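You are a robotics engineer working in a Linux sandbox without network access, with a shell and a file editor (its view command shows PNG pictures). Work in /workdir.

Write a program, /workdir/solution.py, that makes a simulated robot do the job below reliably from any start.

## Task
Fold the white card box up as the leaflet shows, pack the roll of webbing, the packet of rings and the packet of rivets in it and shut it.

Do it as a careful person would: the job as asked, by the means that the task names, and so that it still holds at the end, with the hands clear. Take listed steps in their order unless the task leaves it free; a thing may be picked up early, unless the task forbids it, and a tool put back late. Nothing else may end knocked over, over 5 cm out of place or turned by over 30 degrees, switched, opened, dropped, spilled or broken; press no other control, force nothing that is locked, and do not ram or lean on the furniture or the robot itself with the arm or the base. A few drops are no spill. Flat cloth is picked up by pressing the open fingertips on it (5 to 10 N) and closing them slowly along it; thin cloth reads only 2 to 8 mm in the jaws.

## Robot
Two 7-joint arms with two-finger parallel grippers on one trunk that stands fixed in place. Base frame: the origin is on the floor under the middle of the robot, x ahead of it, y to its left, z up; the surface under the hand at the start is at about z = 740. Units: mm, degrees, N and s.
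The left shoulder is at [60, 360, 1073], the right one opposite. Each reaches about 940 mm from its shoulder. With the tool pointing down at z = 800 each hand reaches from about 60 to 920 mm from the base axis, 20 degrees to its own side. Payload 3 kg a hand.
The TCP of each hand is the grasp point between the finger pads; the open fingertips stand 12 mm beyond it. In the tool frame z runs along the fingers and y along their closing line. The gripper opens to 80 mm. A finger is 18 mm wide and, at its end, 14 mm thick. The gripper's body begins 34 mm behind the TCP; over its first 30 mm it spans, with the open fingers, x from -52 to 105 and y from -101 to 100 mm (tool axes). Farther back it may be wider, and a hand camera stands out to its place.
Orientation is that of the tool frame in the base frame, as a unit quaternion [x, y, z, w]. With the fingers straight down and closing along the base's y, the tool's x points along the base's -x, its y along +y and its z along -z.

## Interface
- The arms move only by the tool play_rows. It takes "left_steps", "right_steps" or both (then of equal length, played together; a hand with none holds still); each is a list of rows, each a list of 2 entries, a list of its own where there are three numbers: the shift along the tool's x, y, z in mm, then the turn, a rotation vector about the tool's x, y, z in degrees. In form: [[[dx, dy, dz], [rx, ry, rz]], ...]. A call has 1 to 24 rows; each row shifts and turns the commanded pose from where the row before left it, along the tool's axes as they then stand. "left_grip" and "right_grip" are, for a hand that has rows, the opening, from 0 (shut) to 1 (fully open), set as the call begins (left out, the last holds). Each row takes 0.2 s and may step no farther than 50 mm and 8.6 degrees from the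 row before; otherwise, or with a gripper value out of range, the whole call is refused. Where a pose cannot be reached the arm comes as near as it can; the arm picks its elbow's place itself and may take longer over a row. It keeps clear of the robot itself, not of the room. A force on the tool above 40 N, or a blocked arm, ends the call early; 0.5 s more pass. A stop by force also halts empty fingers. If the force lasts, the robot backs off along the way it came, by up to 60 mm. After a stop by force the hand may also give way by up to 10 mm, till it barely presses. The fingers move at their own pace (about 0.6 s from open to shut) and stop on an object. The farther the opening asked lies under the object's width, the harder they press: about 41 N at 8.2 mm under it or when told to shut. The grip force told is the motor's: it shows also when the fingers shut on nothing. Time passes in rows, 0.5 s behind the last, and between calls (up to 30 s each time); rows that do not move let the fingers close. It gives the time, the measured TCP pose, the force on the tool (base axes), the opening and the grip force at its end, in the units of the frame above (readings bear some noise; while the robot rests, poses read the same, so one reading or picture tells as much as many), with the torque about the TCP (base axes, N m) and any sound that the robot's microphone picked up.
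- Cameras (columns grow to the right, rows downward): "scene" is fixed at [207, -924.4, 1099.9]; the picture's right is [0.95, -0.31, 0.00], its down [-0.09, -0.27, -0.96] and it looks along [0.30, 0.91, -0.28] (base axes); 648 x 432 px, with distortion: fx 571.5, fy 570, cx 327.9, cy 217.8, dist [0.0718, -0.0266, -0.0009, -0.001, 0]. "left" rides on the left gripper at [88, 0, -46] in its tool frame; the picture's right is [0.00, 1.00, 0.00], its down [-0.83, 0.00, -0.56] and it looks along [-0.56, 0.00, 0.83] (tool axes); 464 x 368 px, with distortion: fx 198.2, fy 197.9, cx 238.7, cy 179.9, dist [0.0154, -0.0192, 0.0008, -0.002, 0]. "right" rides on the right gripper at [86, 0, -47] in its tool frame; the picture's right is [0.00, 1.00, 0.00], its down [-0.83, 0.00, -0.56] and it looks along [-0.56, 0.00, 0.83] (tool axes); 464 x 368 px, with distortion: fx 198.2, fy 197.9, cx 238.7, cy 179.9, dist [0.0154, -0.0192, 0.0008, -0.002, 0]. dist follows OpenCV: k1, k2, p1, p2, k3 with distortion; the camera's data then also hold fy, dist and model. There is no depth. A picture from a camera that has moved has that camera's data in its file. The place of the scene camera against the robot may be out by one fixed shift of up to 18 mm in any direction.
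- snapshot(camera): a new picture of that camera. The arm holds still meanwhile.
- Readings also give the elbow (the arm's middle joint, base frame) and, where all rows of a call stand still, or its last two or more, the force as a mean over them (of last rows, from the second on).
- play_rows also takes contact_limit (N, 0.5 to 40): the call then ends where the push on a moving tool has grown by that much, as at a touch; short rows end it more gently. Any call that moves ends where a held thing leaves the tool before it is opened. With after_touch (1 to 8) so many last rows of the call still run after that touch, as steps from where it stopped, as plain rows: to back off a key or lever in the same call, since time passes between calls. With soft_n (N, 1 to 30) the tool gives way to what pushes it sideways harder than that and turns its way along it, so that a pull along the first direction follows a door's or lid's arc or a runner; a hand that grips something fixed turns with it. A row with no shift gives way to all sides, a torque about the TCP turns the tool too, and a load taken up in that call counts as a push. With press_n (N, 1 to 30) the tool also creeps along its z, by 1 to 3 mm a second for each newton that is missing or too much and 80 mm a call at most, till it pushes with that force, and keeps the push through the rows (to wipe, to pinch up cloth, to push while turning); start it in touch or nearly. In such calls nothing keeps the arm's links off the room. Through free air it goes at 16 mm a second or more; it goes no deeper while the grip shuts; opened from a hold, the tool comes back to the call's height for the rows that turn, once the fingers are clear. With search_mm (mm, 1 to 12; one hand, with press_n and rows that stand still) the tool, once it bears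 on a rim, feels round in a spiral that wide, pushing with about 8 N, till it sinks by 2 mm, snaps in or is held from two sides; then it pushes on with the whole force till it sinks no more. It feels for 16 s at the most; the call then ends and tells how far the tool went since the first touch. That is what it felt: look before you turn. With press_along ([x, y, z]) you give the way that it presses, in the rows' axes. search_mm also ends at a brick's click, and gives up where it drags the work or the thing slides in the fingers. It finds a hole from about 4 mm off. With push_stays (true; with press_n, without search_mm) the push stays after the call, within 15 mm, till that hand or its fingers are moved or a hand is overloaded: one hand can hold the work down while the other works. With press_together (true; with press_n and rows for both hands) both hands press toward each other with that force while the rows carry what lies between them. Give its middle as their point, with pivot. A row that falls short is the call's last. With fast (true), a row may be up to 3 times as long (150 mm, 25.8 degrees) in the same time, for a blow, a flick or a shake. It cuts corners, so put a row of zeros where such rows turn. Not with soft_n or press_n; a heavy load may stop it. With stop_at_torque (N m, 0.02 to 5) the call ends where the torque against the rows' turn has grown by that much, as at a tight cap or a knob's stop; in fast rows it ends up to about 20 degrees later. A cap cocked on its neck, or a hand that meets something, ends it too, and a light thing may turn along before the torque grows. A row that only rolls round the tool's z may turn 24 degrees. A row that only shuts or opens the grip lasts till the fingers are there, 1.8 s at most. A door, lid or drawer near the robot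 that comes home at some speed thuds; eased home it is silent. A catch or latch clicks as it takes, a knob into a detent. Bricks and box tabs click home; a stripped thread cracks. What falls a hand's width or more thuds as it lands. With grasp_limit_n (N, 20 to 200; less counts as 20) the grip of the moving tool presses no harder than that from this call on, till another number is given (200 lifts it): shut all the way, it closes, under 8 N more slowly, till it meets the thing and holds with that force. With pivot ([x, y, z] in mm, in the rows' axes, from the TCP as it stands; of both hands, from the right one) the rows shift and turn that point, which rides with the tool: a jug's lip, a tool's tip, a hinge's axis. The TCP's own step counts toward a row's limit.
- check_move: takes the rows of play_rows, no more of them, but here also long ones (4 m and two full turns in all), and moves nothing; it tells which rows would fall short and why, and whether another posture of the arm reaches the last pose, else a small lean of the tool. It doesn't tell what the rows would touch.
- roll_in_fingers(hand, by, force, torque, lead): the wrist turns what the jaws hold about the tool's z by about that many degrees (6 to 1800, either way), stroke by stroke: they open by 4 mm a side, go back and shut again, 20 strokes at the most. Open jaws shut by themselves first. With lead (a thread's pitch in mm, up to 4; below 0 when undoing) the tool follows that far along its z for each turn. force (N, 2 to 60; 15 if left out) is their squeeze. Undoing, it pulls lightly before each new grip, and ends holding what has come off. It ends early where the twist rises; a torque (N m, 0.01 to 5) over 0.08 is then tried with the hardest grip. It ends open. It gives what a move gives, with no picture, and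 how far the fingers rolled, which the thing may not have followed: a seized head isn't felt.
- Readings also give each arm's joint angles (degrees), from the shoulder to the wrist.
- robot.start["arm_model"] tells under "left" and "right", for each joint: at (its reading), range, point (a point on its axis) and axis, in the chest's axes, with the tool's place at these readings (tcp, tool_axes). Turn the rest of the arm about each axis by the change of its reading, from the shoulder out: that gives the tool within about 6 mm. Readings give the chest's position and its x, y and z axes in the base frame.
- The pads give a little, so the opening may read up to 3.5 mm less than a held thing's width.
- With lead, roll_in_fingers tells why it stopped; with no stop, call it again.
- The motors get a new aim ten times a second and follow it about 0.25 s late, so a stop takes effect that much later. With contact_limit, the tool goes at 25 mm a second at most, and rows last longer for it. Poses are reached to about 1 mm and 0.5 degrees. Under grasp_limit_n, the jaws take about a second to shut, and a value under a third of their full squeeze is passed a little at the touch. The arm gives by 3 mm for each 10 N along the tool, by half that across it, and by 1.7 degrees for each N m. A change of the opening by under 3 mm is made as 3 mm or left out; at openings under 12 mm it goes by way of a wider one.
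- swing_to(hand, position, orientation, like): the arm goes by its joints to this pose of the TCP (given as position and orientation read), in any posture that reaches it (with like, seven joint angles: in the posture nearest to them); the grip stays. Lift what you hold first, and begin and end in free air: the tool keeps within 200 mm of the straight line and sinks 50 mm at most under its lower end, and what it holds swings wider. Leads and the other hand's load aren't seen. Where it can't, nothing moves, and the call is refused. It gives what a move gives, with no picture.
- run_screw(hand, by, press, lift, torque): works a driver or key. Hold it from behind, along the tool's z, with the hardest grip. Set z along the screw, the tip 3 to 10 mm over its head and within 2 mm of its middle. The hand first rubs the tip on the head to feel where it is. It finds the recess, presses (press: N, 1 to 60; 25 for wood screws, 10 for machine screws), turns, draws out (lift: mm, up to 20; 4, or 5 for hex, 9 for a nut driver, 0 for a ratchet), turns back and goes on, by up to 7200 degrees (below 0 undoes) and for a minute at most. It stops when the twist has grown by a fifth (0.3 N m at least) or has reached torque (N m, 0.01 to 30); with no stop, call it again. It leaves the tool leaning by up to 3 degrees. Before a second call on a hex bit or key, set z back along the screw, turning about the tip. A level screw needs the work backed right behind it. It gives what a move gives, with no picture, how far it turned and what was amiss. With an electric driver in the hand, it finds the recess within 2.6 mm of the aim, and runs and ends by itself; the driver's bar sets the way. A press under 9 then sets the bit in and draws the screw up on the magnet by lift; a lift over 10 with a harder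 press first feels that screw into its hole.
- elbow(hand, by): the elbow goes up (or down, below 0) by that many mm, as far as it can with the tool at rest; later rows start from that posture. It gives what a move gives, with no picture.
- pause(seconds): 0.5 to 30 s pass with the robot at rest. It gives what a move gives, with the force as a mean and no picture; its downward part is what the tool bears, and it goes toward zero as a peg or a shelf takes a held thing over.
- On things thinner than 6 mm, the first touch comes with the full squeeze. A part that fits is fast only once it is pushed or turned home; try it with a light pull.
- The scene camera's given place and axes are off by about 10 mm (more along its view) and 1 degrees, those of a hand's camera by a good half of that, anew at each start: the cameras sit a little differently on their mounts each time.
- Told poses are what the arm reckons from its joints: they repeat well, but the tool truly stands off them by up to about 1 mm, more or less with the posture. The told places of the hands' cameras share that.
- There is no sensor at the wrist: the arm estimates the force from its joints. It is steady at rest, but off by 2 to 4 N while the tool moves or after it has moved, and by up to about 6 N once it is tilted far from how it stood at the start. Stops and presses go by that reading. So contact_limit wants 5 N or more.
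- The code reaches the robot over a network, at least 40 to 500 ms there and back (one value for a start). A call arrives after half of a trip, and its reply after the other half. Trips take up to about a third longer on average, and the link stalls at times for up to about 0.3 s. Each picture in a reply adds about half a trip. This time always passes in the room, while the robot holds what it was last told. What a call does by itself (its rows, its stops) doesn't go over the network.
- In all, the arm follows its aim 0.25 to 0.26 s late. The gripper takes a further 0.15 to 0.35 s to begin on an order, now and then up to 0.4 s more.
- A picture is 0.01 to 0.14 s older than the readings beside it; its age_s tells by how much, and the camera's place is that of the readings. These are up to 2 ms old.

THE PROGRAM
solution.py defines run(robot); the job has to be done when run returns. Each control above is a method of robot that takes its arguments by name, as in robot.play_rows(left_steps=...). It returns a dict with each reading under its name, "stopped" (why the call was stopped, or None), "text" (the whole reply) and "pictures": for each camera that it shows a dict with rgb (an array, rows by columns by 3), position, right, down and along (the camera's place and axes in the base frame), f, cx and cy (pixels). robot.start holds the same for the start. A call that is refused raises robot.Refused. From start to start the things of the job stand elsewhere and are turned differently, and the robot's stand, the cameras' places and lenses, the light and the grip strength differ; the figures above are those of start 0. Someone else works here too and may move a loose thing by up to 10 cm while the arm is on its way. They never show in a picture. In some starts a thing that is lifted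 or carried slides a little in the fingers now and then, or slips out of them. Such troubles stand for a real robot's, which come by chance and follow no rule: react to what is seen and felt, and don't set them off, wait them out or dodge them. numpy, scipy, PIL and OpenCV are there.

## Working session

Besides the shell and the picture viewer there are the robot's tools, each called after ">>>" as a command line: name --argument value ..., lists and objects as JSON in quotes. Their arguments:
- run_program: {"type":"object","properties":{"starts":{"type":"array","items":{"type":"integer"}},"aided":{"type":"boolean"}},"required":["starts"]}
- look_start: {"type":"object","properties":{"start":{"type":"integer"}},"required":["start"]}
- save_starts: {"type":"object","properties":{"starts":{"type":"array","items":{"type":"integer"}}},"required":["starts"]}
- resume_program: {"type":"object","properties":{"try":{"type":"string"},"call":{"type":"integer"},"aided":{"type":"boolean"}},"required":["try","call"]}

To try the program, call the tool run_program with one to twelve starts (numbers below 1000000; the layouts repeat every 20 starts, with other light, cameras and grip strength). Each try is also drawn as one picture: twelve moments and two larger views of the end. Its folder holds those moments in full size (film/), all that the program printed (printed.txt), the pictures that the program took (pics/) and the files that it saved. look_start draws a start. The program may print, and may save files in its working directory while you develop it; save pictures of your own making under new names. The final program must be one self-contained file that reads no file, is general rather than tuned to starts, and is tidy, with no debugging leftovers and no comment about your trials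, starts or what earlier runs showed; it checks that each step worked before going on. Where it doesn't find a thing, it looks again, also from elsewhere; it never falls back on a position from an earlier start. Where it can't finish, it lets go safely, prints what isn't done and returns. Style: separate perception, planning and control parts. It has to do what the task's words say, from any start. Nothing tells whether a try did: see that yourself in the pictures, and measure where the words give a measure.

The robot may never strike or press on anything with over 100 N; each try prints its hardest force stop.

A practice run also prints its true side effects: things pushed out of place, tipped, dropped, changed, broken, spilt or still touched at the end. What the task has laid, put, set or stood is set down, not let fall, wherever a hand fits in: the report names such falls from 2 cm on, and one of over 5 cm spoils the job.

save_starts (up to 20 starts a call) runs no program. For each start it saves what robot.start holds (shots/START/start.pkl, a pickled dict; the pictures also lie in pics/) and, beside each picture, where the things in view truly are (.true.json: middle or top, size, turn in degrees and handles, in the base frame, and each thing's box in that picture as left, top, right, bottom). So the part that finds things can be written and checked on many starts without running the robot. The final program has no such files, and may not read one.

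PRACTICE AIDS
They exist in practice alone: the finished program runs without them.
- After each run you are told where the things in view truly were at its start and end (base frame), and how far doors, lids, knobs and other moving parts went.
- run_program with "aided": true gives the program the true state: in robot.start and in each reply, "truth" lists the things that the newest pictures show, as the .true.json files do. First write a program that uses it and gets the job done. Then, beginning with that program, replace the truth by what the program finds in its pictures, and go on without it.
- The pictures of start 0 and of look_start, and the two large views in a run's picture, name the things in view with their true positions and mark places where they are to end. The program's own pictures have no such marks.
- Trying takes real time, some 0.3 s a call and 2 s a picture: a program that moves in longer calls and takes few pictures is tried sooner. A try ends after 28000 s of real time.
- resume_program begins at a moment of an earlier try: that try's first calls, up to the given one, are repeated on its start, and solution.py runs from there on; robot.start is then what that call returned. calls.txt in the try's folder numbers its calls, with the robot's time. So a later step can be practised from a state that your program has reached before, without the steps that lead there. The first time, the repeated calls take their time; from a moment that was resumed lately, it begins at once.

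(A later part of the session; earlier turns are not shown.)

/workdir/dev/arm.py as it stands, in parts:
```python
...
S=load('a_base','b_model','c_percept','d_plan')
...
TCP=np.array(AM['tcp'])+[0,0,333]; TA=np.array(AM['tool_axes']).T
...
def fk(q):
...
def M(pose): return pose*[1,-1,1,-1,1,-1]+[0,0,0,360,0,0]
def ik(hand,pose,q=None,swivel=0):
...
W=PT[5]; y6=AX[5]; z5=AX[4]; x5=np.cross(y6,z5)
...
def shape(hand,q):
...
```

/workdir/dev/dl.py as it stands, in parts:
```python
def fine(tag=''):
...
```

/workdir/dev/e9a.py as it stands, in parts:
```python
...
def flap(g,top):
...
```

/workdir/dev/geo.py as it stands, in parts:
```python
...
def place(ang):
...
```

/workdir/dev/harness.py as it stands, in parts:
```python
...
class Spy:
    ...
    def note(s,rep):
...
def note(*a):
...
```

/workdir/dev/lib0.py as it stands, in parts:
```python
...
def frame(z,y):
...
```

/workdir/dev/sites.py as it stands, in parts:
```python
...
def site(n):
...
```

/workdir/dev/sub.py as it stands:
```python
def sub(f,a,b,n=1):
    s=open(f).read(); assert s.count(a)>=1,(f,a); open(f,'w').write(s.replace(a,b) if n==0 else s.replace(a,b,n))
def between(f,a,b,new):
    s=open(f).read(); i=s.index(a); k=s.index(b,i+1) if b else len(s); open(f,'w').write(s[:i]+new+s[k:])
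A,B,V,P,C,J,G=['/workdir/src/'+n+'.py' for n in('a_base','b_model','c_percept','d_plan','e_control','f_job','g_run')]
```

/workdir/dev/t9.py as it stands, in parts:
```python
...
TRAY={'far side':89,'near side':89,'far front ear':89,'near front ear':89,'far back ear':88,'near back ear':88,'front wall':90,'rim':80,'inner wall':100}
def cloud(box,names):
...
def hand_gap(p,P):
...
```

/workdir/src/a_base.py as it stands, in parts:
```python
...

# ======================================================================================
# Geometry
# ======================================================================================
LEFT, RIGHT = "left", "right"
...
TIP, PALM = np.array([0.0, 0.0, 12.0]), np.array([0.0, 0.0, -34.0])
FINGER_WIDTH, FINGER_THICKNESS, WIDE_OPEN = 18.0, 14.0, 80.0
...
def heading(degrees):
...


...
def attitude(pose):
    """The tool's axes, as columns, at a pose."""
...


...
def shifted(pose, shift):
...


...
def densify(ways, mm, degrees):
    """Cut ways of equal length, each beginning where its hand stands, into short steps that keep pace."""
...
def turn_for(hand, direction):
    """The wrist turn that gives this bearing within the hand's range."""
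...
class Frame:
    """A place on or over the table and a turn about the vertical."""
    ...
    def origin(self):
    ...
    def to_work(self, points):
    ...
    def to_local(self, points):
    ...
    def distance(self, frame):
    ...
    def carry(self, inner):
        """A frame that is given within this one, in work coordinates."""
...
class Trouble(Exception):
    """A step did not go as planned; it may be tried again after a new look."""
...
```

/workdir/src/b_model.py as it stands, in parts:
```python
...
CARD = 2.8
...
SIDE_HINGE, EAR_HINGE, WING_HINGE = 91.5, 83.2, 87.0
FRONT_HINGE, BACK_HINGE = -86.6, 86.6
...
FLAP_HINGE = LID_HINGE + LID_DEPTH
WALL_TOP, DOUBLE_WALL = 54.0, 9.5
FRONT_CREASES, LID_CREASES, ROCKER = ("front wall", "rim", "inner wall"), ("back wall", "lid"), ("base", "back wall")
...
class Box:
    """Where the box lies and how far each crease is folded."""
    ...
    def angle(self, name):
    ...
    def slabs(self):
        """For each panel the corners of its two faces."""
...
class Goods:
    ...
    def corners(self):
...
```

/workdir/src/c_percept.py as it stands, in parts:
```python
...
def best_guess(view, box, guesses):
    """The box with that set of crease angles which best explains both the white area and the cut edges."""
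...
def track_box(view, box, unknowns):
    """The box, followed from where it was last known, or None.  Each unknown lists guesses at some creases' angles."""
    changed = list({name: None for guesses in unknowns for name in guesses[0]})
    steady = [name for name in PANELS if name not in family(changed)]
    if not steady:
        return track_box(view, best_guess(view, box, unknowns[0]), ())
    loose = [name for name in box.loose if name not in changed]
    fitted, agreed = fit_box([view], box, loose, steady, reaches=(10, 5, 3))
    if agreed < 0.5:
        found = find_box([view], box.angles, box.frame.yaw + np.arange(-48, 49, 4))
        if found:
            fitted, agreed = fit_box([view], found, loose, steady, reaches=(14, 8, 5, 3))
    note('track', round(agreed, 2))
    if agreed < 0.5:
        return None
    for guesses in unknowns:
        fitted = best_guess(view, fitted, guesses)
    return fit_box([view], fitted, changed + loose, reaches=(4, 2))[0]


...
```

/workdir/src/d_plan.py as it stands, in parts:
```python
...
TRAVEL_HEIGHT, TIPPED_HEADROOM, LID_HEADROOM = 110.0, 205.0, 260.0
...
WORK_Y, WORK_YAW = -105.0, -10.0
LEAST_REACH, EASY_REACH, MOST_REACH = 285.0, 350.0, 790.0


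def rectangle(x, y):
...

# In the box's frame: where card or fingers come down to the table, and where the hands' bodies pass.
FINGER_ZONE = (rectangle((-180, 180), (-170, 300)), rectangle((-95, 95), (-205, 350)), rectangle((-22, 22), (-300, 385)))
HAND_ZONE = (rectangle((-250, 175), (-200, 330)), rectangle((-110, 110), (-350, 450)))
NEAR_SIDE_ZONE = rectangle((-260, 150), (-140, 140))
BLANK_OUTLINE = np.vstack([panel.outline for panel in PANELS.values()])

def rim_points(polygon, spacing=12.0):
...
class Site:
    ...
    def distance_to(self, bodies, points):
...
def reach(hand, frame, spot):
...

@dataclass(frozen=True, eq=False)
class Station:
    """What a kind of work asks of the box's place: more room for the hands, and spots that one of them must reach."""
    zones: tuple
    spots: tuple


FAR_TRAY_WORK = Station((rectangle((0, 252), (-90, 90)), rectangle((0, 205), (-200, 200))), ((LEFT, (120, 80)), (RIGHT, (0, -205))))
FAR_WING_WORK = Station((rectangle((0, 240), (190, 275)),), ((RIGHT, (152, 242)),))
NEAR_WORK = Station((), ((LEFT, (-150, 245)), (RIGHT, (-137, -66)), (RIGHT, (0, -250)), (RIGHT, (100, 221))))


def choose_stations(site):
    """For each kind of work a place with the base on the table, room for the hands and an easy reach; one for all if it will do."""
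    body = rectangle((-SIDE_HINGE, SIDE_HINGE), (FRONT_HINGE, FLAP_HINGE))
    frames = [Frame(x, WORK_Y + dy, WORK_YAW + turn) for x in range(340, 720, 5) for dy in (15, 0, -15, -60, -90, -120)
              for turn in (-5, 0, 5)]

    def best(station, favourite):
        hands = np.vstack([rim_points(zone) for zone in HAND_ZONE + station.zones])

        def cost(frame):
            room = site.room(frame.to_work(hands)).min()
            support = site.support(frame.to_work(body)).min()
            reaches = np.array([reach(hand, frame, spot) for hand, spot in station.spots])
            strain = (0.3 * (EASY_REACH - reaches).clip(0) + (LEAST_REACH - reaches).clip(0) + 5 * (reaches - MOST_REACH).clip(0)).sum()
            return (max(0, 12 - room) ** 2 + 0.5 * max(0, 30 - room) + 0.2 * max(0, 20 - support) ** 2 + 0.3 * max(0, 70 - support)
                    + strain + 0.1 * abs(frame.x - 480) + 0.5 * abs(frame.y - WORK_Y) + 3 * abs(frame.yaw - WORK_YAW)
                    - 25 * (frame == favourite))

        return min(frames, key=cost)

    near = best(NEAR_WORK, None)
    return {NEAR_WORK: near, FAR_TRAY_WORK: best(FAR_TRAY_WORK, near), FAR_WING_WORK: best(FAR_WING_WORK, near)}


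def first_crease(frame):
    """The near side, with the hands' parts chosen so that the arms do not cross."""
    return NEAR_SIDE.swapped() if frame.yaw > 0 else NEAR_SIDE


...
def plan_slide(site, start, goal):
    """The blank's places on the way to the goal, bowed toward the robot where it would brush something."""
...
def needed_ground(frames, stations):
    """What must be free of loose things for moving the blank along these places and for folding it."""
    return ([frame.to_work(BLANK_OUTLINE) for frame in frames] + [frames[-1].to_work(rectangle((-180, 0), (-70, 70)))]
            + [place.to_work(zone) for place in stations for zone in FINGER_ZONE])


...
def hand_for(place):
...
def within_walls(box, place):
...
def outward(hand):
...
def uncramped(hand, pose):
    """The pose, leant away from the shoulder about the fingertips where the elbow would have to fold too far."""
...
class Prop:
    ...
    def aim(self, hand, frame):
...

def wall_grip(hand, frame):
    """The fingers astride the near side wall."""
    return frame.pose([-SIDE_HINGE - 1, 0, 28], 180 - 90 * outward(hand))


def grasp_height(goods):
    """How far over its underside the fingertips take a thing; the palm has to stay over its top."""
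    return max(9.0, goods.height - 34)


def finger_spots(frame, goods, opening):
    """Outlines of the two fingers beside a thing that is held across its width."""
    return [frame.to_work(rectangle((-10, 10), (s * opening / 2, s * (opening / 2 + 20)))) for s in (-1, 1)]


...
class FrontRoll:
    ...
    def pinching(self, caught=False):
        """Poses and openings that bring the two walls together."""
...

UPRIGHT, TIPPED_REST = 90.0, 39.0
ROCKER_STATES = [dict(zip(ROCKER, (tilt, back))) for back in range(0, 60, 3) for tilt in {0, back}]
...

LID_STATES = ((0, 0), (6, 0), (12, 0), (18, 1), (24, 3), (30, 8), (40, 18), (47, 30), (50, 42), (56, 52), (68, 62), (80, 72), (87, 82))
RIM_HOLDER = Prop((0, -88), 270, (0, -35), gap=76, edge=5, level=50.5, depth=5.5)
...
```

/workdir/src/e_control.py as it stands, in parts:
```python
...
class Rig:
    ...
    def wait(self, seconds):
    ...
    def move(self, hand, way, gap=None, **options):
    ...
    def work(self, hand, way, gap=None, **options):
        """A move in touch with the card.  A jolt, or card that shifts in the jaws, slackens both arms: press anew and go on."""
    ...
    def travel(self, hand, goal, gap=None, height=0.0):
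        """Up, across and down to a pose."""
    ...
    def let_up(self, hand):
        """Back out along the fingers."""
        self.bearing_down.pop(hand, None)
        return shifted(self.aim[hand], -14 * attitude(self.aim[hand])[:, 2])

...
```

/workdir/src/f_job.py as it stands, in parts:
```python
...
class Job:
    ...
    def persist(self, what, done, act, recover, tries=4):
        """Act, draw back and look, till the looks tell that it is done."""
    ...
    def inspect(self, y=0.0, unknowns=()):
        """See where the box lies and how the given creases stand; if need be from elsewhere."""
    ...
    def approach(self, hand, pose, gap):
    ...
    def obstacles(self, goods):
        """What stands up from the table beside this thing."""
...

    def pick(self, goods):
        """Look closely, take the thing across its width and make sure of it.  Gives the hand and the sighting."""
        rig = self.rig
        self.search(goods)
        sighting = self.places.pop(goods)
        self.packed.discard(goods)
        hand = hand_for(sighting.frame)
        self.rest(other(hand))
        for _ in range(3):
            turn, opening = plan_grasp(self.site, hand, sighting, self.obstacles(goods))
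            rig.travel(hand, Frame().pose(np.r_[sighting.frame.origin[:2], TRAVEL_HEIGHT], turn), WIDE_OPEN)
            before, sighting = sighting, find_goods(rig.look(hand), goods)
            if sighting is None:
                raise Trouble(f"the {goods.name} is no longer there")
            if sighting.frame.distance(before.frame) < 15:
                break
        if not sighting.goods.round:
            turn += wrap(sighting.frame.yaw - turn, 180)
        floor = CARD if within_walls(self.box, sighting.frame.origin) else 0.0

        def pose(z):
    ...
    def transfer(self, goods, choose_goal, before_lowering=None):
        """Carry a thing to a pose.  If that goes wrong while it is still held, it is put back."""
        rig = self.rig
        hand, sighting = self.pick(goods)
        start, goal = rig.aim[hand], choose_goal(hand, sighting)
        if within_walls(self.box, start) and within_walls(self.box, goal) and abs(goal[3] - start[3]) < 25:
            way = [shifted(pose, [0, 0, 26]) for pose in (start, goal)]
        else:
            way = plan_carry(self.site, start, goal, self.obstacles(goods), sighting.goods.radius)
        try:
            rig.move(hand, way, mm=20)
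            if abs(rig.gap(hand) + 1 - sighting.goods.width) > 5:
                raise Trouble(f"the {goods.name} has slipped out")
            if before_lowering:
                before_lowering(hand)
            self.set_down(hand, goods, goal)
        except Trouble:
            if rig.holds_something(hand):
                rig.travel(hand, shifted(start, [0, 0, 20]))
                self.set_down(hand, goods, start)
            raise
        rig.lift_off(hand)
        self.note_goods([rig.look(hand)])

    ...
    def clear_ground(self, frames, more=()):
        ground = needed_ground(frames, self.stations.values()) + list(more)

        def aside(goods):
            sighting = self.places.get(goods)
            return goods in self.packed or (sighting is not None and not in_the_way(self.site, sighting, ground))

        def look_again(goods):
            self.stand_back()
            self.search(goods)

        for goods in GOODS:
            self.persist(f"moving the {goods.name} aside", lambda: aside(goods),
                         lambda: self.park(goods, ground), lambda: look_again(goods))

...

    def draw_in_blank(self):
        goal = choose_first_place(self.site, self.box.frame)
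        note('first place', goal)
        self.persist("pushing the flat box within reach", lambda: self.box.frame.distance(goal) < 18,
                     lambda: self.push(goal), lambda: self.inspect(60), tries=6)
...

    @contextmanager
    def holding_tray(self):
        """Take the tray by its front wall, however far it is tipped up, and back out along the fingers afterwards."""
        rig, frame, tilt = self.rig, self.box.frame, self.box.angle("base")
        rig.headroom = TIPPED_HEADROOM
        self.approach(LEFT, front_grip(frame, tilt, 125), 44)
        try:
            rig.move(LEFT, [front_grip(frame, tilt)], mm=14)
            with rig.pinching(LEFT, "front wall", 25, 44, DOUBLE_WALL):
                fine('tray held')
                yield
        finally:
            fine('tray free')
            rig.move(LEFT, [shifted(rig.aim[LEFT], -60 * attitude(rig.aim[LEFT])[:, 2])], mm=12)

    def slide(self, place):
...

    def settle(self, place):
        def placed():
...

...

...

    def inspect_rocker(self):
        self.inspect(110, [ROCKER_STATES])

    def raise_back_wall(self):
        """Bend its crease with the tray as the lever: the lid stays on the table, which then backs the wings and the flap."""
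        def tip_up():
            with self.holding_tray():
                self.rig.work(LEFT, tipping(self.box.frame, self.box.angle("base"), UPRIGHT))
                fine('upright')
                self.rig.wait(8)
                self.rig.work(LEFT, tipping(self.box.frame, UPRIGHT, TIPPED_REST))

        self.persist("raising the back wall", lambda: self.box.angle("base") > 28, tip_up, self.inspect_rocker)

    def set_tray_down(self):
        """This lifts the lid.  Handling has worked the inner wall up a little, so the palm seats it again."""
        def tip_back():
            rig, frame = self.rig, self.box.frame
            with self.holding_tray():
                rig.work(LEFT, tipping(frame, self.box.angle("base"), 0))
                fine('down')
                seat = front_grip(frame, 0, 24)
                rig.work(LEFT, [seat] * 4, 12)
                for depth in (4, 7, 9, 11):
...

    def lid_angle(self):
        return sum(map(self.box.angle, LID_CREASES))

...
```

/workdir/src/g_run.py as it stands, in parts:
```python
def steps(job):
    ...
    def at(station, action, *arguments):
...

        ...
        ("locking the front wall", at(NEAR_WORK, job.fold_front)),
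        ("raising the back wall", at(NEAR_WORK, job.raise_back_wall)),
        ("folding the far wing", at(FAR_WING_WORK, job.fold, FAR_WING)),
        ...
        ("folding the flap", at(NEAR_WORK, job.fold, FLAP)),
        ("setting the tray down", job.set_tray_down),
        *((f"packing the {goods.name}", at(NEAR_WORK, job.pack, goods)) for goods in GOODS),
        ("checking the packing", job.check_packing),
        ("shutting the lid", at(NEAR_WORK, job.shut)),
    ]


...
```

```bash
cd /workdir/dev; cat > t10.py <<'E'
from arm import *
from least import *
E
cat > t10.py <<'E'
from arm import *
np.set_printoptions(precision=0,suppress=True,linewidth=200)
def grip(frame,tilt,turn,off,y=-52,h=36):
    pl=(86.6-y)*S.heading(180-tilt)+(h-1.4)*S.heading(90-tilt)+[86.6,1.4]
    return frame.pose([-92.5,*pl],turn,(0,tilt+off),[0,0,0])
def best(pose,q):
    pose=M(pose); A=S.attitude(pose)
    def f(x):
        R,t=fk(x)[6]; m=np.minimum(x-RG[:,0],RG[:,1]-x)
        return np.r_[R@TCP+t-pose[:3],200*((R@TA)@A.T-np.eye(3)).ravel(),.01*(x-q),.03*np.maximum(0,20-m)]
    r=least_squares(f,np.clip(q,RG[:,0]+.6,RG[:,1]-.6),bounds=(RG[:,0]+.5,RG[:,1]-.5),max_nfev=60); return r.x,np.linalg.norm(r.fun[:12])
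for turn,off in((90,0),(90,-20),(270,0),(270,-20)):
  for f in(S.Frame(375,-105,-5),S.Frame(470,-105,-10),S.Frame(585,-120,-5)):
    q,e=ik('left',grip(f,0,turn,off)); out=[]
    for t in range(0,91,5):
        p=grip(f,t,turn,off); u=S.uncramped('left',p); q,e=best(p,q)
        if t in(0,35,60,90): o=fk(q); E=o[2][0]@PT[3]+o[2][1]; out.append(f'{q} e{e:.0f} u{np.linalg.norm(u[4:]-p[4:]):.0f} low{min(x[:,2].min() for x in shape("left",q)[:2]):.0f}')
    print(turn,off,f.x,*out,sep='\n   ')
E
python3 t10.py
```

```text
90
   0
   375
   [ 67.  31.   0. 125.  -0.  24. -28.] e0 u0 low191
   [  4.  32.  54. 149.   2. -15. -50.] e0 u0 low181
   [-28.  61.  65. 161. -14. -30. -70.] e0 u0 low147
   [ -49.   90.   42.  145. -107.  -27.  -22.] e0 u0 low-5
90
   0
   470
   [ 58.  35.   0. 117.  -0.  28. -42.] e0 u0 low191
   [ -5.  36.  57. 138.  23.   0. -82.] e0 u0 low204
   [-39.  66.  73. 148.  12.  -5. -99.] e0 u0 low178
   [ -61.   84.   69.  147.   35.   21. -141.] e0 u0 low96
90
   0
   585
   [ 51.  46.   0.  95.  -0.  38. -44.] e0 u0 low191
   [  7.  39.  41. 119.  26.  11. -84.] e0 u0 low205
   [ -31.   63.   71.  130.   26.    4. -108.] e0 u0 low178
   [ -51.   82.   71.  130.   44.   25. -143.] e0 u0 low96
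90
   -20
   375
   [ 69.  37.   0. 110. -11.  52. -18.] e0 u0 low167
   [ 44.  16.  20. 142.  14.  10. -46.] e0 u0 low237
   [-22.  38.  76. 159.  18. -17. -72.] e0 u0 low211
   [-55.  77.  62. 169. -17. -19. -91.] e0 u4 low150
90
   -20
   470
   [ 61.  41.   0. 104. -16.  53. -28.] e0 u0 low167
   [ 32.  21.  21. 133.  12.  17. -59.] e0 u0 low240
   [ -25.   35.   72.  144.   37.    3. -100.] e0 u0 low229
   [ -56.   70.   75.  151.   28.    8. -124.] e0 u0 low152
90
   -20
   585
   [ 54.  54.   0.  78. -15.  64. -33.] e0 u0 low167
   [ 30.  32.  18. 114.   5.  26. -56.] e0 u0 low239
   [-13.  38.  56. 128.  27.  11. -91.] e0 u0 low229
   [ -48.   72.   73.  135.   24.   11. -117.] e0 u0 low152
270
   0
   375
   [123.  52. -54. 120.  65.  45. 111.] e0 u0 low191
   [129.  33. -63. 139. 110.  41.  62.] e0 u0 low211
   [127.  21. -73. 154. 128.  61.  32.] e0 u0 low178
   [ 88.  31. -52. 161. 127. 110.  13.] e0 u0 low96
270
   0
   470
   [ 98.  45. -39. 114.  47.  38. 108.] e0 u0 low191
   [ 86.  24. -33. 130.  91.  35.  57.] e0 u0 low211
   [ 75.  18. -36. 140. 106.  59.  32.] e0 u0 low178
   [ 55.  31. -35. 142. 108. 103.  16.] e0 u0 low96
270
   0
   585
   [ 86.  57. -42.  92.  47.  49. 110.] e0 u0 low191
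   [ 79.  37. -36. 113.  87.  43.  66.] e0 u0 low211
   [ 67.  30. -35. 123. 106.  62.  40.] e0 u0 low178
   [ 48.  38. -31. 127. 114. 100.  24.] e0 u0 low96
270
   -20
   375
   [132.  83. -75. 105.  69.  82. 117.] e0 u0 low161
   [145.  73. -82. 135.  99.  71.  92.] e0 u0 low248
   [147.  55. -85. 152. 119.  68.  65.] e0 u0 low229
   [123.  29. -80. 164. 126.  86.  26.] e0 u4 low152
270
   -20
   470
   [117.  74. -67. 100.  57.  71. 111.] e0 u0 low157
   [126.  63. -76. 126.  90.  66.  80.] e0 u0 low248
   [122.  50. -80. 139. 108.  73.  55.] e0 u0 low229
   [ 97.  43. -71. 147. 116. 101.  30.] e0 u0 low152
270
   -20
   585
   [ 96.  82. -69.  75.  57.  79. 115.] e0 u0 low160
   [106.  68. -73. 107.  89.  69.  85.] e0 u0 low248
   [103.  56. -73. 122. 107.  74.  61.] e0 u0 low229
   [ 84.  49. -64. 131. 120.  99.  38.] e0 u0 low152
```

```bash
cd /workdir/dev; cat > t10.py <<'E'
from t9 import *
np.set_printoptions(precision=0,suppress=True,linewidth=200)
def grip(frame,tilt,turn,off,y=-52,h=38):
    pl=(86.6-y)*S.heading(180-tilt)+(h-1.4)*S.heading(90-tilt)+[86.6,1.4]
    return frame.pose([-92.5,*pl],turn,(0,tilt+off),[0,0,0])
for off in(0,-12):
  for f in(S.Frame(345,-105,-10),S.Frame(420,-105,-10),S.Frame(505,-105,-10),S.Frame(585,-225,-5),S.Frame(585,-120,-5)):
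    q=None; out=[]
    for t in [*range(0,91,10),93]:
        p=grip(f,t,270,off); u=S.uncramped('right',p); q0=q; q,e=ik('right',p,q)
        if t in(0,40,70,93):
            box=S.Box(f,{**TRAY,'back wall':t,'base':t}); P=cloud(box,list(TRAY)+['base'])
            out.append(f'{q} e{e:.0f} u{np.linalg.norm(u[4:]-p[4:]):.0f} low{min(x[:,2].min() for x in shape("right",q)[:2]):.0f} tray {cKDTree(P).query(np.vstack(shape("right",q)[:2]))[0].min():.0f} hand {hand_gap(p,P):.0f}')
    print(off,f.x,f.y); print(*out,sep='\n')
E
python3 t10.py
```

```text
0 345 -105
[ 37.  10.   0. 170. -48.   0.   5.] e0 u0 low193 tray 139 hand 15
[ 61.  10.   0. 141. -13.  68. -10.] e0 u0 low209 tray 139 hand 15
[ 66.  35.   0. 106. -13. 108.  -9.] e0 u0 low156 tray 139 hand 15
[ 69.  61.   0.  72. -17. 139. -12.] e0 u0 low79 tray 138 hand 15
0 420 -105
[ 40.  12.   0. 164.  -0.   3. -40.] e0 u0 low193 tray 139 hand 15
[ 53.  15.   0. 134. -18.  69. -15.] e0 u0 low209 tray 139 hand 15
[ 60.  40.   0.  98. -20. 110. -14.] e0 u0 low156 tray 139 hand 15
[ 64.  68.   0.  59. -27. 143. -21.] e0 u0 low79 tray 130 hand 15
0 505 -105
[ 32.  18.   0. 153.  -0.  10. -47.] e0 u0 low193 tray 139 hand 15
[ 46.  22.   0. 122. -22.  72. -20.] e0 u0 low209 tray 139 hand 15
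[ 55.  47.   0.  84. -26. 114. -21.] e0 u0 low156 tray 139 hand 15
[ 74.  95. -58.  27.  -2. 147. -59.] e3 u0 low45 tray 137 hand 15
0 585 -225
[ 12.  20.   0. 147.  -0.  13. -73.] e0 u0 low193 tray 139 hand 15
[ 30.  19.   0. 129. -36.  63. -30.] e0 u0 low209 tray 139 hand 15
[ 43.  38.   0. 103. -40. 101. -26.] e0 u0 low156 tray 139 hand 15
[ 49.  60.   0.  76. -47. 127. -31.] e0 u0 low79 tray 139 hand 15
0 585 -120
[ 25.  23.   0. 141.  -0.  16. -60.] e0 u0 low193 tray 139 hand 15
[ 39.  27.   0. 115. -29.  71. -28.] e0 u0 low209 tray 139 hand 15
[ 50.  50.   0.  80. -35. 112. -28.] e0 u0 low156 tray 139 hand 15
[ 70.  96. -59.  27.  -8. 138. -64.] e5 u0 low37 tray 135 hand 15
-12 345 -105
[  61.   13.    0.  158.  126.    5. -144.] e0 u9 low180 tray 134 hand 9
[ 59.   3.   0. 150. -12.  54. -12.] e0 u0 low235 tray 134 hand 9
[ 65.  27.   0. 115. -12.  95.  -9.] e0 u0 low189 tray 134 hand 9
[ 68.  52.   0.  81. -14. 126. -10.] e0 u0 low119 tray 134 hand 9
-12 420 -105
[  51.   15.    0.  155.   99.    6. -127.] e0 u0 low180 tray 134 hand 9
[ 51.   9.   0. 142. -16.  56. -17.] e0 u0 low235 tray 134 hand 9
[ 59.  32.   0. 107. -18.  98. -14.] e0 u0 low189 tray 134 hand 9
[ 63.  58.   0.  70. -22. 130. -17.] e0 u0 low119 tray 134 hand 9
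-12 505 -105
[  40.   19.    0.  149.   70.    8. -109.] e0 u0 low180 tray 134 hand 9
[ 43.  16.   0. 131. -19.  58. -23.] e0 u0 low235 tray 134 hand 9
[ 53.  39.   0.  94. -23. 101. -20.] e0 u0 low189 tray 134 hand 9
[ 58.  70.   0.  49. -32. 137. -28.] e0 u0 low119 tray 134 hand 9
-12 585 -225
[  15.   20.    0.  145.   48.   15. -117.] e0 u0 low180 tray 134 hand 9
[ 26.  14.   0. 134. -31.  51. -35.] e0 u0 low235 tray 134 hand 9
[ 41.  31.   0. 109. -36.  89. -27.] e0 u0 low189 tray 134 hand 9
[ 48.  52.   0.  83. -41. 116. -28.] e0 u0 low119 tray 134 hand 9
-12 585 -120
[  28.   23.    0.  141.   47.   14. -103.] e0 u0 low180 tray 134 hand 9
[ 36.  21.   0. 123. -25.  58. -31.] e0 u0 low235 tray 134 hand 9
[ 48.  42.   0.  89. -31.  99. -27.] e0 u0 low189 tray 134 hand 9
[ 55.  74.   0.  44. -43. 133. -38.] e0 u0 low119 tray 134 hand 9
```

```bash
cd /workdir/dev; cat > p2.py <<'E'
from sub import *
between(P,'# In the box\'s frame: where card','NEAR_SIDE_ZONE','''# In the box's frame: where card or fingers come down to the table, and where the hands' bodies pass.
FINGER_ZONE = (rectangle((-180, 180), (-170, 300)), rectangle((-95, 95), (-205, 350)), rectangle((-22, 22), (-300, 385)))
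HAND_ZONE = (rectangle((-250, 175), (-200, 330)), rectangle((-110, 110), (-350, 450)))
BODY_ZONE = rectangle((-SIDE_HINGE, SIDE_HINGE), (FRONT_HINGE, FLAP_HINGE))
''')
between(P,'@dataclass(frozen=True, eq=False)\nclass Station','def first_crease','''@dataclass(frozen=True, eq=False)
class Station:
    """What a kind of work asks of the box's place, in the box's frame.

    The hands have to reach `spots` and need `room`; `ground` has to be cleared of the goods, and
    `footing` has to lie over the table.
    """
    spots: tuple
    room: tuple = HAND_ZONE
    ground: tuple = FINGER_ZONE
    footing: tuple = (BODY_ZONE,)


# Behind the raised lid, along its near side, and in over the side wall.
LANE = ((-160, 385), (-160, 45))

NEAR_WORK = Station(((LEFT, (-150, 245)), (RIGHT, (-137, -66)), (RIGHT, (0, -250)), (RIGHT, (100, 221))))
FAR_TRAY_WORK = Station(((LEFT, (120, 80)), (RIGHT, (0, -205))),
                        HAND_ZONE + (rectangle((0, 252), (-90, 90)), rectangle((0, 205), (-200, 200))))
FAR_WING_WORK = Station(((RIGHT, (152, 242)),), HAND_ZONE + (rectangle((0, 240), (190, 275)),))
TIPPING = Station(((RIGHT, (-92, -52)), (RIGHT, (-92, 415))), (rectangle((-200, 135), (-170, 350)),), ())
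PACKING = Station(((LEFT, LANE[0]), (LEFT, (38, -22)), (RIGHT, (0, -190))), (rectangle((-265, 105), (-350, 480)),),
                  (rectangle((-180, 180), (-110, 360)),), (BODY_ZONE, rectangle((-140, 0), (45, 385))))


def choose_stations(site):
    """For each kind of work a place on the table with room for the hands and an easy reach; one for all if it will do."""
    frames = [Frame(x, WORK_Y + dy, WORK_YAW + turn) for x in range(340, 720, 5) for dy in (15, 0, -15, -35, -60, -90, -120)
              for turn in (-5, 0, 5)]

    def best(station, favourite):
        hands, footing = np.vstack([rim_points(zone) for zone in station.room]), np.vstack(station.footing)

        def cost(frame):
            room = site.room(frame.to_work(hands)).min()
            support = site.support(frame.to_work(footing)).min()
            reaches = np.array([reach(hand, frame, spot) for hand, spot in station.spots])
            strain = (0.3 * (EASY_REACH - reaches).clip(0) + (LEAST_REACH - reaches).clip(0) + 5 * (reaches - MOST_REACH).clip(0)).sum()
            return (max(0, 12 - room) ** 2 + 0.5 * max(0, 30 - room) + 0.2 * max(0, 20 - support) ** 2 + 0.3 * max(0, 70 - support)
                    + strain + 0.1 * abs(frame.x - 480) + 0.5 * abs(frame.y - WORK_Y) + 3 * abs(frame.yaw - WORK_YAW)
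                    - 25 * (frame == favourite))

        return min(frames, key=cost)

    near = best(NEAR_WORK, None)
    return {NEAR_WORK: near, **{station: best(station, near) for station in (FAR_TRAY_WORK, FAR_WING_WORK, TIPPING, PACKING)}}


''')
sub(P,'+ [place.to_work(zone) for place in stations for zone in FINGER_ZONE])','+ [place.to_work(zone) for station, place in stations.items() for zone in station.ground])')
sub(J,'needed_ground(frames, self.stations.values())','needed_ground(frames, self.stations)')
E
python3 p2.py; cat > t11.py <<'E'
from sites import *
for n in range(20):
    s,f,c=site(n); W=S.choose_stations(s); p=W[S.PACKING]; t=W[S.TIPPING]
    print(n,[(w.x,int(w.y),int(w.yaw)) for w in W.values()],'| lane support',s.support(p.to_work(S.LANE)).round(),'room',round(s.room(p.to_work(S.rim_points(S.PACKING.room[0]))).min()),'reach',[round(S.reach(h,p,x)) for h,x in S.PACKING.spots],[round(S.reach(h,t,x)) for h,x in S.TIPPING.spots])
E
python3 t11.py
```

```text
0 [(470, -105, -10), (470, -105, -10), (445, -105, -5), (470, -105, -10), (470, -105, -10)] | lane support [55. -8.] room 56 reach [325, 663, 383] [380, 784]
1 [(440, -105, -5), (375, -105, -5), (345, -105, -10), (440, -105, -5), (465, -105, -10)] | lane support [150.  91.] room 29 reach [320, 660, 378] [354, 750]
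2 [(500, -105, -10), (500, -105, -10), (455, -105, -10), (480, -105, -10), (500, -105, -10)] | lane support [85. 26.] room 121 reach [354, 684, 413] [389, 789]
3 [(485, -105, -5), (485, -105, -5), (440, -105, -5), (485, -105, -5), (525, -105, -10)] | lane support [106.  51.] room 30 reach [379, 701, 437] [391, 771]
4 [(465, -105, -10), (465, -105, -10), (420, -105, -10), (465, -105, -10), (465, -105, -10)] | lane support [98. 39.] room 98 reach [320, 660, 378] [376, 782]
5 [(405, -105, -10), (375, -105, -10), (345, -105, -5), (405, -105, -10), (460, -105, -10)] | lane support [145.  86.] room 29 reach [315, 657, 373] [329, 754]
6 [(425, -105, -5), (380, -105, -10), (345, -105, -10), (425, -105, -5), (435, -105, -10)] | lane support [120.  61.] room 17 reach [290, 641, 349] [342, 744]
7 [(550, -105, -10), (550, -105, -10), (505, -105, -10), (505, -120, -10), (550, -105, -10)] | lane support [87. 28.] room 114 reach [403, 719, 462] [402, 790]
8 [(535, -105, -10), (495, -105, -10), (490, -105, -5), (505, -120, -10), (535, -105, -10)] | lane support [72. 13.] room 102 reach [389, 709, 447] [402, 790]
9 [(450, -105, -10), (370, -105, -10), (375, -105, -10), (450, -105, -10), (450, -105, -10)] | lane support [135.  76.] room 81 reach [305, 650, 363] [364, 775]
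10 [(460, -105, -5), (400, -105, -10), (365, -105, -10), (460, -105, -5), (490, -105, -10)] | lane support [175. 116.] room 30 reach [344, 677, 403] [370, 759]
11 [(460, -105, -5), (395, -105, -5), (395, -105, -5), (460, -105, -5), (480, -105, -10)] | lane support [117.  58.] room 27 reach [334, 670, 393] [370, 759]
12 [(500, -105, -10), (500, -105, -10), (460, -105, -10), (480, -105, -10), (500, -105, -10)] | lane support [81. 26.] room 118 reach [354, 684, 413] [389, 789]
13 [(475, -105, -10), (430, -105, -10), (410, -105, -10), (475, -105, -10), (475, -105, -10)] | lane support [108.  49.] room 97 reach [329, 667, 388] [384, 787]
14 [(465, -105, -5), (410, -105, -10), (395, -105, -5), (465, -105, -5), (490, -105, -10)] | lane support [123.  64.] room 28 reach [344, 677, 403] [374, 761]
15 [(480, -105, -10), (480, -105, -10), (445, -105, -10), (480, -105, -10), (480, -105, -10)] | lane support [65.  6.] room 75 reach [334, 670, 393] [389, 789]
16 [(415, -105, -5), (415, -105, -5), (350, -105, -10), (415, -105, -5), (425, -105, -10)] | lane support [110.  51.] room 15 reach [280, 634, 339] [334, 740]
17 [(500, -105, -10), (500, -105, -10), (460, -105, -10), (480, -105, -10), (500, -105, -10)] | lane support [85. 26.] room 56 reach [354, 684, 413] [389, 789]
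18 [(445, -105, -10), (415, -105, -10), (395, -105, -5), (445, -105, -10), (495, -105, -10)] | lane support [128.  69.] room 29 reach [349, 680, 408] [360, 772]
19 [(590, -140, -10), (600, -105, -10), (585, -225, -5), (605, -165, -5), (640, -105, -10)] | lane support [77. 22.] room 103 reach [493, 787, 551] [474, 787]
```

```bash
cd /workdir/dev; cat > p3.py <<'E'
from sub import *
sub(P,"for dy in (15, 0, -15, -35, -60, -90, -120)","for dy in (35, 15, 0, -15, -35, -60, -90, -120)")
sub(P,"(LEFT, (38, -22)), (RIGHT, (0, -190))","(LEFT, (55, -40)), (RIGHT, (0, -190))")
sub(P,"rectangle((-140, 0), (45, 385))","rectangle((-180, 0), (45, 385))")
between(P,'def wall_grip','def grasp_height','''def backed(pose, distance):
    """The pose drawn back along the fingers."""
    return shifted(pose, -distance * attitude(pose)[:, 2])


def wall_grip(hand, frame, tilt, y=0.0):
    """The fingers astride the near side wall, with the tray tipped up this far."""
    place = (BACK_HINGE - y) * heading(180 - tilt) + 26 * heading(90 - tilt) + [BACK_HINGE, CARD / 2]
    return frame.pose([-SIDE_HINGE - 1, *place], 180 - 90 * outward(hand), (0, tilt))


def tipping(frame, start, end):
    """The grip lies well forward, so that the hand stays clear of the table when the tray stands upright."""
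    return [wall_grip(RIGHT, frame, tilt, -52) for tilt in np.linspace(start, end, int(abs(end - start) / 2) + 2)]


''')
between(P,'def finger_spots','# ======================================================================================\n# Planning: the folds','''def grasp_pose(sighting, turn):
    return Frame().pose(np.r_[sighting.frame.origin[:2], grasp_height(sighting.goods)], turn)


def finger_spots(frame, goods, opening):
    """Outlines of the two fingers beside a thing that is held across its width."""
    return [frame.to_work(rectangle((-10, 10), (s * opening / 2, s * (opening / 2 + 20)))) for s in (-1, 1)]


def solid(bodies):
    """Points all through convex bodies that are given by their corners."""
    rims = [rim_points(corners.reshape(-1, 3)) for corners in bodies]
    return np.vstack([np.empty((0, 3))] + [rim + t * (rim.mean(axis=0) - rim) for rim in rims for t in np.linspace(0, 0.9, 5)])


def intrusion(hand, pose, points):
    """How high the points stand over the underside of the hand's body, where they lie within its outline."""
    pose = uncramped(hand, pose)
    x, y, z = ((points - pose[:3]) @ attitude(pose)).T
    within = ((abs(x) < 40) & (abs(y) < 108)) | ((x > -60) & (x < 118) & (abs(y) < 32))
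    return (PALM[2] - z[within]).max(initial=-np.inf)


def plan_grasp(site, hand, sighting, obstacles):
    """The wrist's turn for taking a thing across its width with the hand clear of its neighbours."""
    opening, points = min(WIDE_OPEN, sighting.goods.width + 24), solid(obstacles)
    yaws = range(0, 360, 15) if sighting.goods.round else (sighting.frame.yaw, sighting.frame.yaw + 180)

    def cost(turn):
        frame = replace(sighting.frame, yaw=turn)
        fingers = np.vstack(finger_spots(frame, sighting.goods, opening))
        body = frame.to_work([(0, -101), (0, 101), (105, 0)])
        return (10 * max(0, 8 - min(site.distance_to(obstacles, fingers).min(), site.room(fingers).min()))
                + 100 * (intrusion(hand, grasp_pose(sighting, turn), points) > GRAZE)
                + max(0, 10 - site.room(body).min()) + 0.1 * abs(turn - 180 + 30 * outward(hand)))

    return min((turn_for(hand, yaw) for yaw in yaws), key=cost), opening


def choose_refuge(site, box, hand, pose):
    """The nearest place for the box at which its raised lid lets the hand come to this pose."""
    points = solid(box.slabs().values())

    def cost(frame):
        body = frame.to_work(rim_points(BODY_ZONE))
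        shortfall = max(0, 15 - site.room(body).min()) + max(0, 10 - site.support(body).min())
        blocked = intrusion(hand, pose, points + frame.origin - box.frame.origin) > GRAZE
        return 1000 * blocked + 20 * shortfall + frame.distance(box.frame)

    return min((box.frame.carry(Frame(dx, dy)) for dx in range(-75, 76, 25) for dy in range(-200, 1, 25)), key=cost)


def plan_carry(site, box, hand, goods, start, goal, obstacles):
    """The way from over one pose to over another that keeps the thing lowest, and over the table."""
    points, radius = solid(obstacles), max(goods.radius, goods.width / 2 + FINGER_THICKNESS) + 12

    def lift(pose):
        beneath = points[np.linalg.norm(points[:, :2] - pose[:2], axis=1) < radius, 2]
        walled = within_walls(box, pose) or site.room(pose[None])[0] < radius
        return max(15, WALL_TOP * walled + 12, beneath.max(initial=0) + 12, intrusion(hand, pose, points) + 10)

    def lifted(stops):
        way = np.vstack([start, densify([[start, *stops, goal]], 15, 8)[0]])
        return [shifted(pose, [0, 0, z]) for pose, z in zip(way, ndimage.maximum_filter1d([lift(pose) for pose in way], 3))]

    def cost(way):
        way = np.array(way)
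        return (way[:, 2] + 15 * (25 - site.support(way)).clip(0)).sum()

    def over(place, pose):
        return np.r_[box.frame.to_work(place), pose[2:]]

    middle = (start + goal) / 2
    x, y = box.frame.to_local(start[:2])
    lane = [over((x, max(y, LANE[0][1])), start), *(over(place, goal) for place in LANE)]
    choices = ([np.r_[min(start[0], goal[0]), middle[1:]]], lane[2:], lane[1:], lane)
    return min(map(lifted, choices), key=cost)


''')
sub(P,"LEAST_REACH, EASY_REACH, MOST_REACH = 285.0, 350.0, 790.0\n","LEAST_REACH, EASY_REACH, MOST_REACH = 285.0, 350.0, 790.0\nGRAZE = 8.0\n")
between(P,'UPRIGHT, TIPPED_REST','LID_STATES','''UPRIGHT, TIPPED_REST = 93.0, 41.0
ROCKER_STATES = [dict(zip(ROCKER, (tilt, back))) for back in range(0, 60, 3) for tilt in {0, back}]
''')
sub(C,'''        return shifted(self.aim[hand], -14 * attitude(self.aim[hand])[:, 2])''','''        return backed(self.aim[hand], 14)''')
sub(V,"best_guess(view, box, unknowns[0]), ())","best_guess(view, box, unknowns[0]), unknowns[1:])")

between(J,'    @contextmanager\n    def holding_tray','    def settle','''    def lead_by_wall(self, hand, grips, dwell=0.0, grips_after=()):
        """Take the box by its near side wall through these poses, and back out along the fingers."""
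        rig = self.rig
        self.approach(hand, backed(grips[0], 70), 44)
        try:
            rig.move(hand, grips[:1], mm=14)
            with rig.pinching(hand, "side wall", 20, 44):
                fine('held')
                rig.move(hand, grips, mm=8, degrees=2.5)
                fine('led')
                if grips_after:
                    rig.wait(dwell)
                    rig.move(hand, grips_after, mm=8, degrees=2.5)
        finally:
            fine('free')
            rig.move(hand, [backed(rig.aim[hand], 60)], mm=12)

    def drag(self, place):
        frames, tilt = plan_slide(self.site, self.box.frame, place), self.box.angle("base")
        hand = RIGHT if self.box.loose else hand_for(Frame(y=frames[0].y + frames[-1].y))
        grips = [wall_grip(hand, frame, tilt) for frame in frames]
        with self.holding_wall(hand, grips[0]):
            self.box = replace(self.box, frame=place)
            self.rig.move(hand, [shifted(grip, [0, 0, 1.5]) for grip in grips] + grips[-1:], mm=8, degrees=2)

    def slide(self, place):
        self.clear_ground(plan_slide(self.site, self.box.frame, place))
        self.drag(place)

''')
between(J,'    def lead_by_wall','    def drag','''    @contextmanager
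    def holding_wall(self, hand, grip):
        """Take the box by its near side wall, and back out along the fingers afterwards."""
        rig = self.rig
        self.approach(hand, backed(grip, 82), 44)
        try:
            rig.move(hand, [grip], mm=20)
            with rig.pinching(hand, "side wall", 20, 44):
                fine('held')
                yield
        finally:
            fine('free')
            rig.move(hand, [backed(rig.aim[hand], 45)], mm=15)

''')
between(J,'    def inspect_rocker','    def lid_angle','''    def inspect_rocker(self):
        self.inspect(110, [ROCKER_STATES])

    def tip(self, *stages):
        """Tip the tray about the back wall's crease to one angle after another, and stay at each for its time."""
        frame, tilt = self.box.frame, self.box.angle("base")
        self.rig.headroom = TIPPED_HEADROOM
        with self.holding_wall(RIGHT, tipping(frame, tilt, tilt)[0]):
            for goal, dwell in stages:
                self.rig.work(RIGHT, tipping(frame, tilt, goal))
                fine('tipped')
                self.rig.wait(dwell)
                tilt = goal

    def raise_back_wall(self):
        """Bend its crease with the tray as the lever: the lid stays on the table, which then backs the wings and the flap."""
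        self.persist("raising the back wall", lambda: self.box.angle("base") > 28,
                     lambda: self.tip((UPRIGHT, 15), (TIPPED_REST, 0)), self.inspect_rocker)

    def set_tray_down(self):
        self.persist("setting the tray down", lambda: self.box.loose == ["back wall"], lambda: self.tip((0, 0)), self.inspect_rocker)

''')
sub(G,'at(NEAR_WORK, job.raise_back_wall)','at(TIPPING, job.raise_back_wall)')
sub(G,'("setting the tray down", job.set_tray_down)','("setting the tray down", at(PACKING, job.set_tray_down))')
sub(G,'at(NEAR_WORK, job.pack, goods)','at(PACKING, job.pack, goods)')
sub(G,'at(NEAR_WORK, job.shut)','at(PACKING, job.shut)')

sub(J,'''            turn, opening = plan_grasp(self.site, hand, sighting, self.obstacles(goods))
            rig.travel(hand, Frame().pose(np.r_[sighting.frame.origin[:2], TRAVEL_HEIGHT], turn), WIDE_OPEN)
''','''            turn, opening = plan_grasp(self.site, hand, sighting, self.obstacles(goods))
            self.make_room(hand, grasp_pose(sighting, turn))
            rig.travel(hand, Frame().pose(np.r_[sighting.frame.origin[:2], TRAVEL_HEIGHT], turn), WIDE_OPEN)
''')
sub(J,'''    def pick(self, goods):''','''    def make_room(self, hand, pose):
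        """Draw the box aside where its raised lid keeps the hand from a thing."""
        if self.box.loose and not within_walls(self.box, pose):
            refuge = choose_refuge(self.site, self.box, hand, pose)
            if refuge.distance(self.box.frame) > 1:
                self.drag(refuge)
                self.inspect()
                raise Trouble("it lay too close to the lid")

    def pick(self, goods):''')
sub(J,'''            way = [shifted(pose, [0, 0, 26]) for pose in (start, goal)]
        else:
            way = plan_carry(self.site, start, goal, self.obstacles(goods), sighting.goods.radius)
''','''            way, before_lowering = [shifted(pose, [0, 0, 26]) for pose in (start, goal)], None
        else:
            way = plan_carry(self.site, self.box, hand, sighting.goods, start, goal, self.obstacles(goods))
            note('carry', np.array([[*self.box.frame.to_local(p[:2]), p[2] - start[2]] for p in way[::3]]).round().astype(int).tolist())
''')
E
python3 p3.py; python3 t11.py; cd ..; grep -n "lift_lid\|LIFT\|flap_grip" src/*
```

```text
0 [(470, -105, -10), (470, -105, -10), (445, -105, -5), (470, -105, -10), (515, -105, -10)] | lane support [100.  41.] room 11 reach [369, 719, 427] [380, 784]
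1 [(440, -105, -5), (375, -105, -5), (345, -105, -10), (440, -105, -5), (465, -105, -10)] | lane support [150.  91.] room 29 reach [320, 685, 378] [354, 750]
2 [(500, -105, -10), (500, -105, -10), (455, -105, -10), (480, -105, -10), (565, -105, -10)] | lane support [150.  91.] room 57 reach [418, 754, 477] [389, 789]
3 [(485, -105, -5), (485, -105, -5), (440, -105, -5), (485, -105, -5), (525, -105, -10)] | lane support [106.  51.] room 30 reach [379, 726, 437] [391, 771]
4 [(465, -105, -10), (465, -105, -10), (420, -105, -10), (465, -105, -10), (465, -105, -10)] | lane support [98. 39.] room 98 reach [320, 685, 378] [376, 782]
5 [(405, -105, -10), (375, -105, -10), (345, -105, -5), (405, -105, -10), (465, -105, -10)] | lane support [150.  91.] room 24 reach [320, 685, 378] [329, 754]
6 [(425, -105, -5), (380, -105, -10), (345, -105, -10), (425, -105, -5), (440, -105, -10)] | lane support [125.  66.] room 12 reach [295, 668, 354] [342, 744]
7 [(550, -105, -10), (550, -105, -10), (505, -105, -10), (505, -120, -10), (610, -105, -10)] | lane support [147.  88.] room 55 reach [463, 788, 521] [402, 790]
8 [(535, -105, -10), (495, -105, -10), (490, -105, -5), (505, -120, -10), (610, -105, -10)] | lane support [147.  88.] room 29 reach [463, 788, 521] [402, 790]
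9 [(450, -105, -10), (370, -105, -10), (375, -105, -10), (450, -105, -10), (450, -105, -10)] | lane support [135.  76.] room 81 reach [305, 675, 363] [364, 775]
10 [(460, -105, -5), (400, -105, -10), (365, -105, -10), (460, -105, -5), (490, -105, -10)] | lane support [175. 116.] room 30 reach [344, 701, 403] [370, 759]
11 [(460, -105, -5), (395, -105, -5), (395, -105, -5), (460, -105, -5), (495, -105, -10)] | lane support [132.  73.] room 13 reach [349, 705, 408] [370, 759]
12 [(500, -105, -10), (500, -105, -10), (460, -105, -10), (480, -105, -10), (565, -105, -10)] | lane support [146.  91.] room 54 reach [418, 754, 477] [389, 789]
13 [(475, -105, -10), (430, -105, -10), (410, -105, -10), (475, -105, -10), (475, -105, -10)] | lane support [108.  49.] room 97 reach [329, 691, 388] [384, 787]
14 [(465, -105, -5), (410, -105, -10), (395, -105, -5), (465, -105, -5), (495, -105, -10)] | lane support [128.  69.] room 23 reach [349, 705, 408] [374, 761]
15 [(480, -105, -10), (480, -105, -10), (445, -105, -10), (480, -105, -10), (525, -105, -10)] | lane support [110.  51.] room 31 reach [379, 726, 437] [389, 789]
16 [(415, -105, -5), (415, -105, -5), (350, -105, -10), (415, -105, -5), (465, -105, -5)] | lane support [115.  86.] room 11 reach [287, 684, 394] [334, 740]
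17 [(500, -105, -10), (500, -105, -10), (460, -105, -10), (480, -105, -10), (550, -105, -10)] | lane support [135.  76.] room 29 reach [403, 743, 462] [389, 789]
18 [(445, -105, -10), (415, -105, -10), (395, -105, -5), (445, -105, -10), (495, -105, -10)] | lane support [128.  69.] room 29 reach [349, 705, 408] [360, 772]
19 [(590, -140, -10), (600, -105, -10), (585, -225, -5), (605, -165, -5), (645, -70, -15)] | lane support [118.  34.] room 80 reach [530, 792, 546] [474, 787]
src/d_plan.py:503:    GAP, LIFT, RELEASE = 56.0, 84.0, 50.0
src/d_plan.py:578:    LIFT = 57.0
src/d_plan.py:592:    def flap_grip(self, angle, reach=17.0):
src/f_job.py:514:            rig.work(RIGHT, roll.lifting(start, roll.LIFT))
src/f_job.py:517:            rig.work(RIGHT, roll.lifting(roll.LIFT, roll.RELEASE))
```

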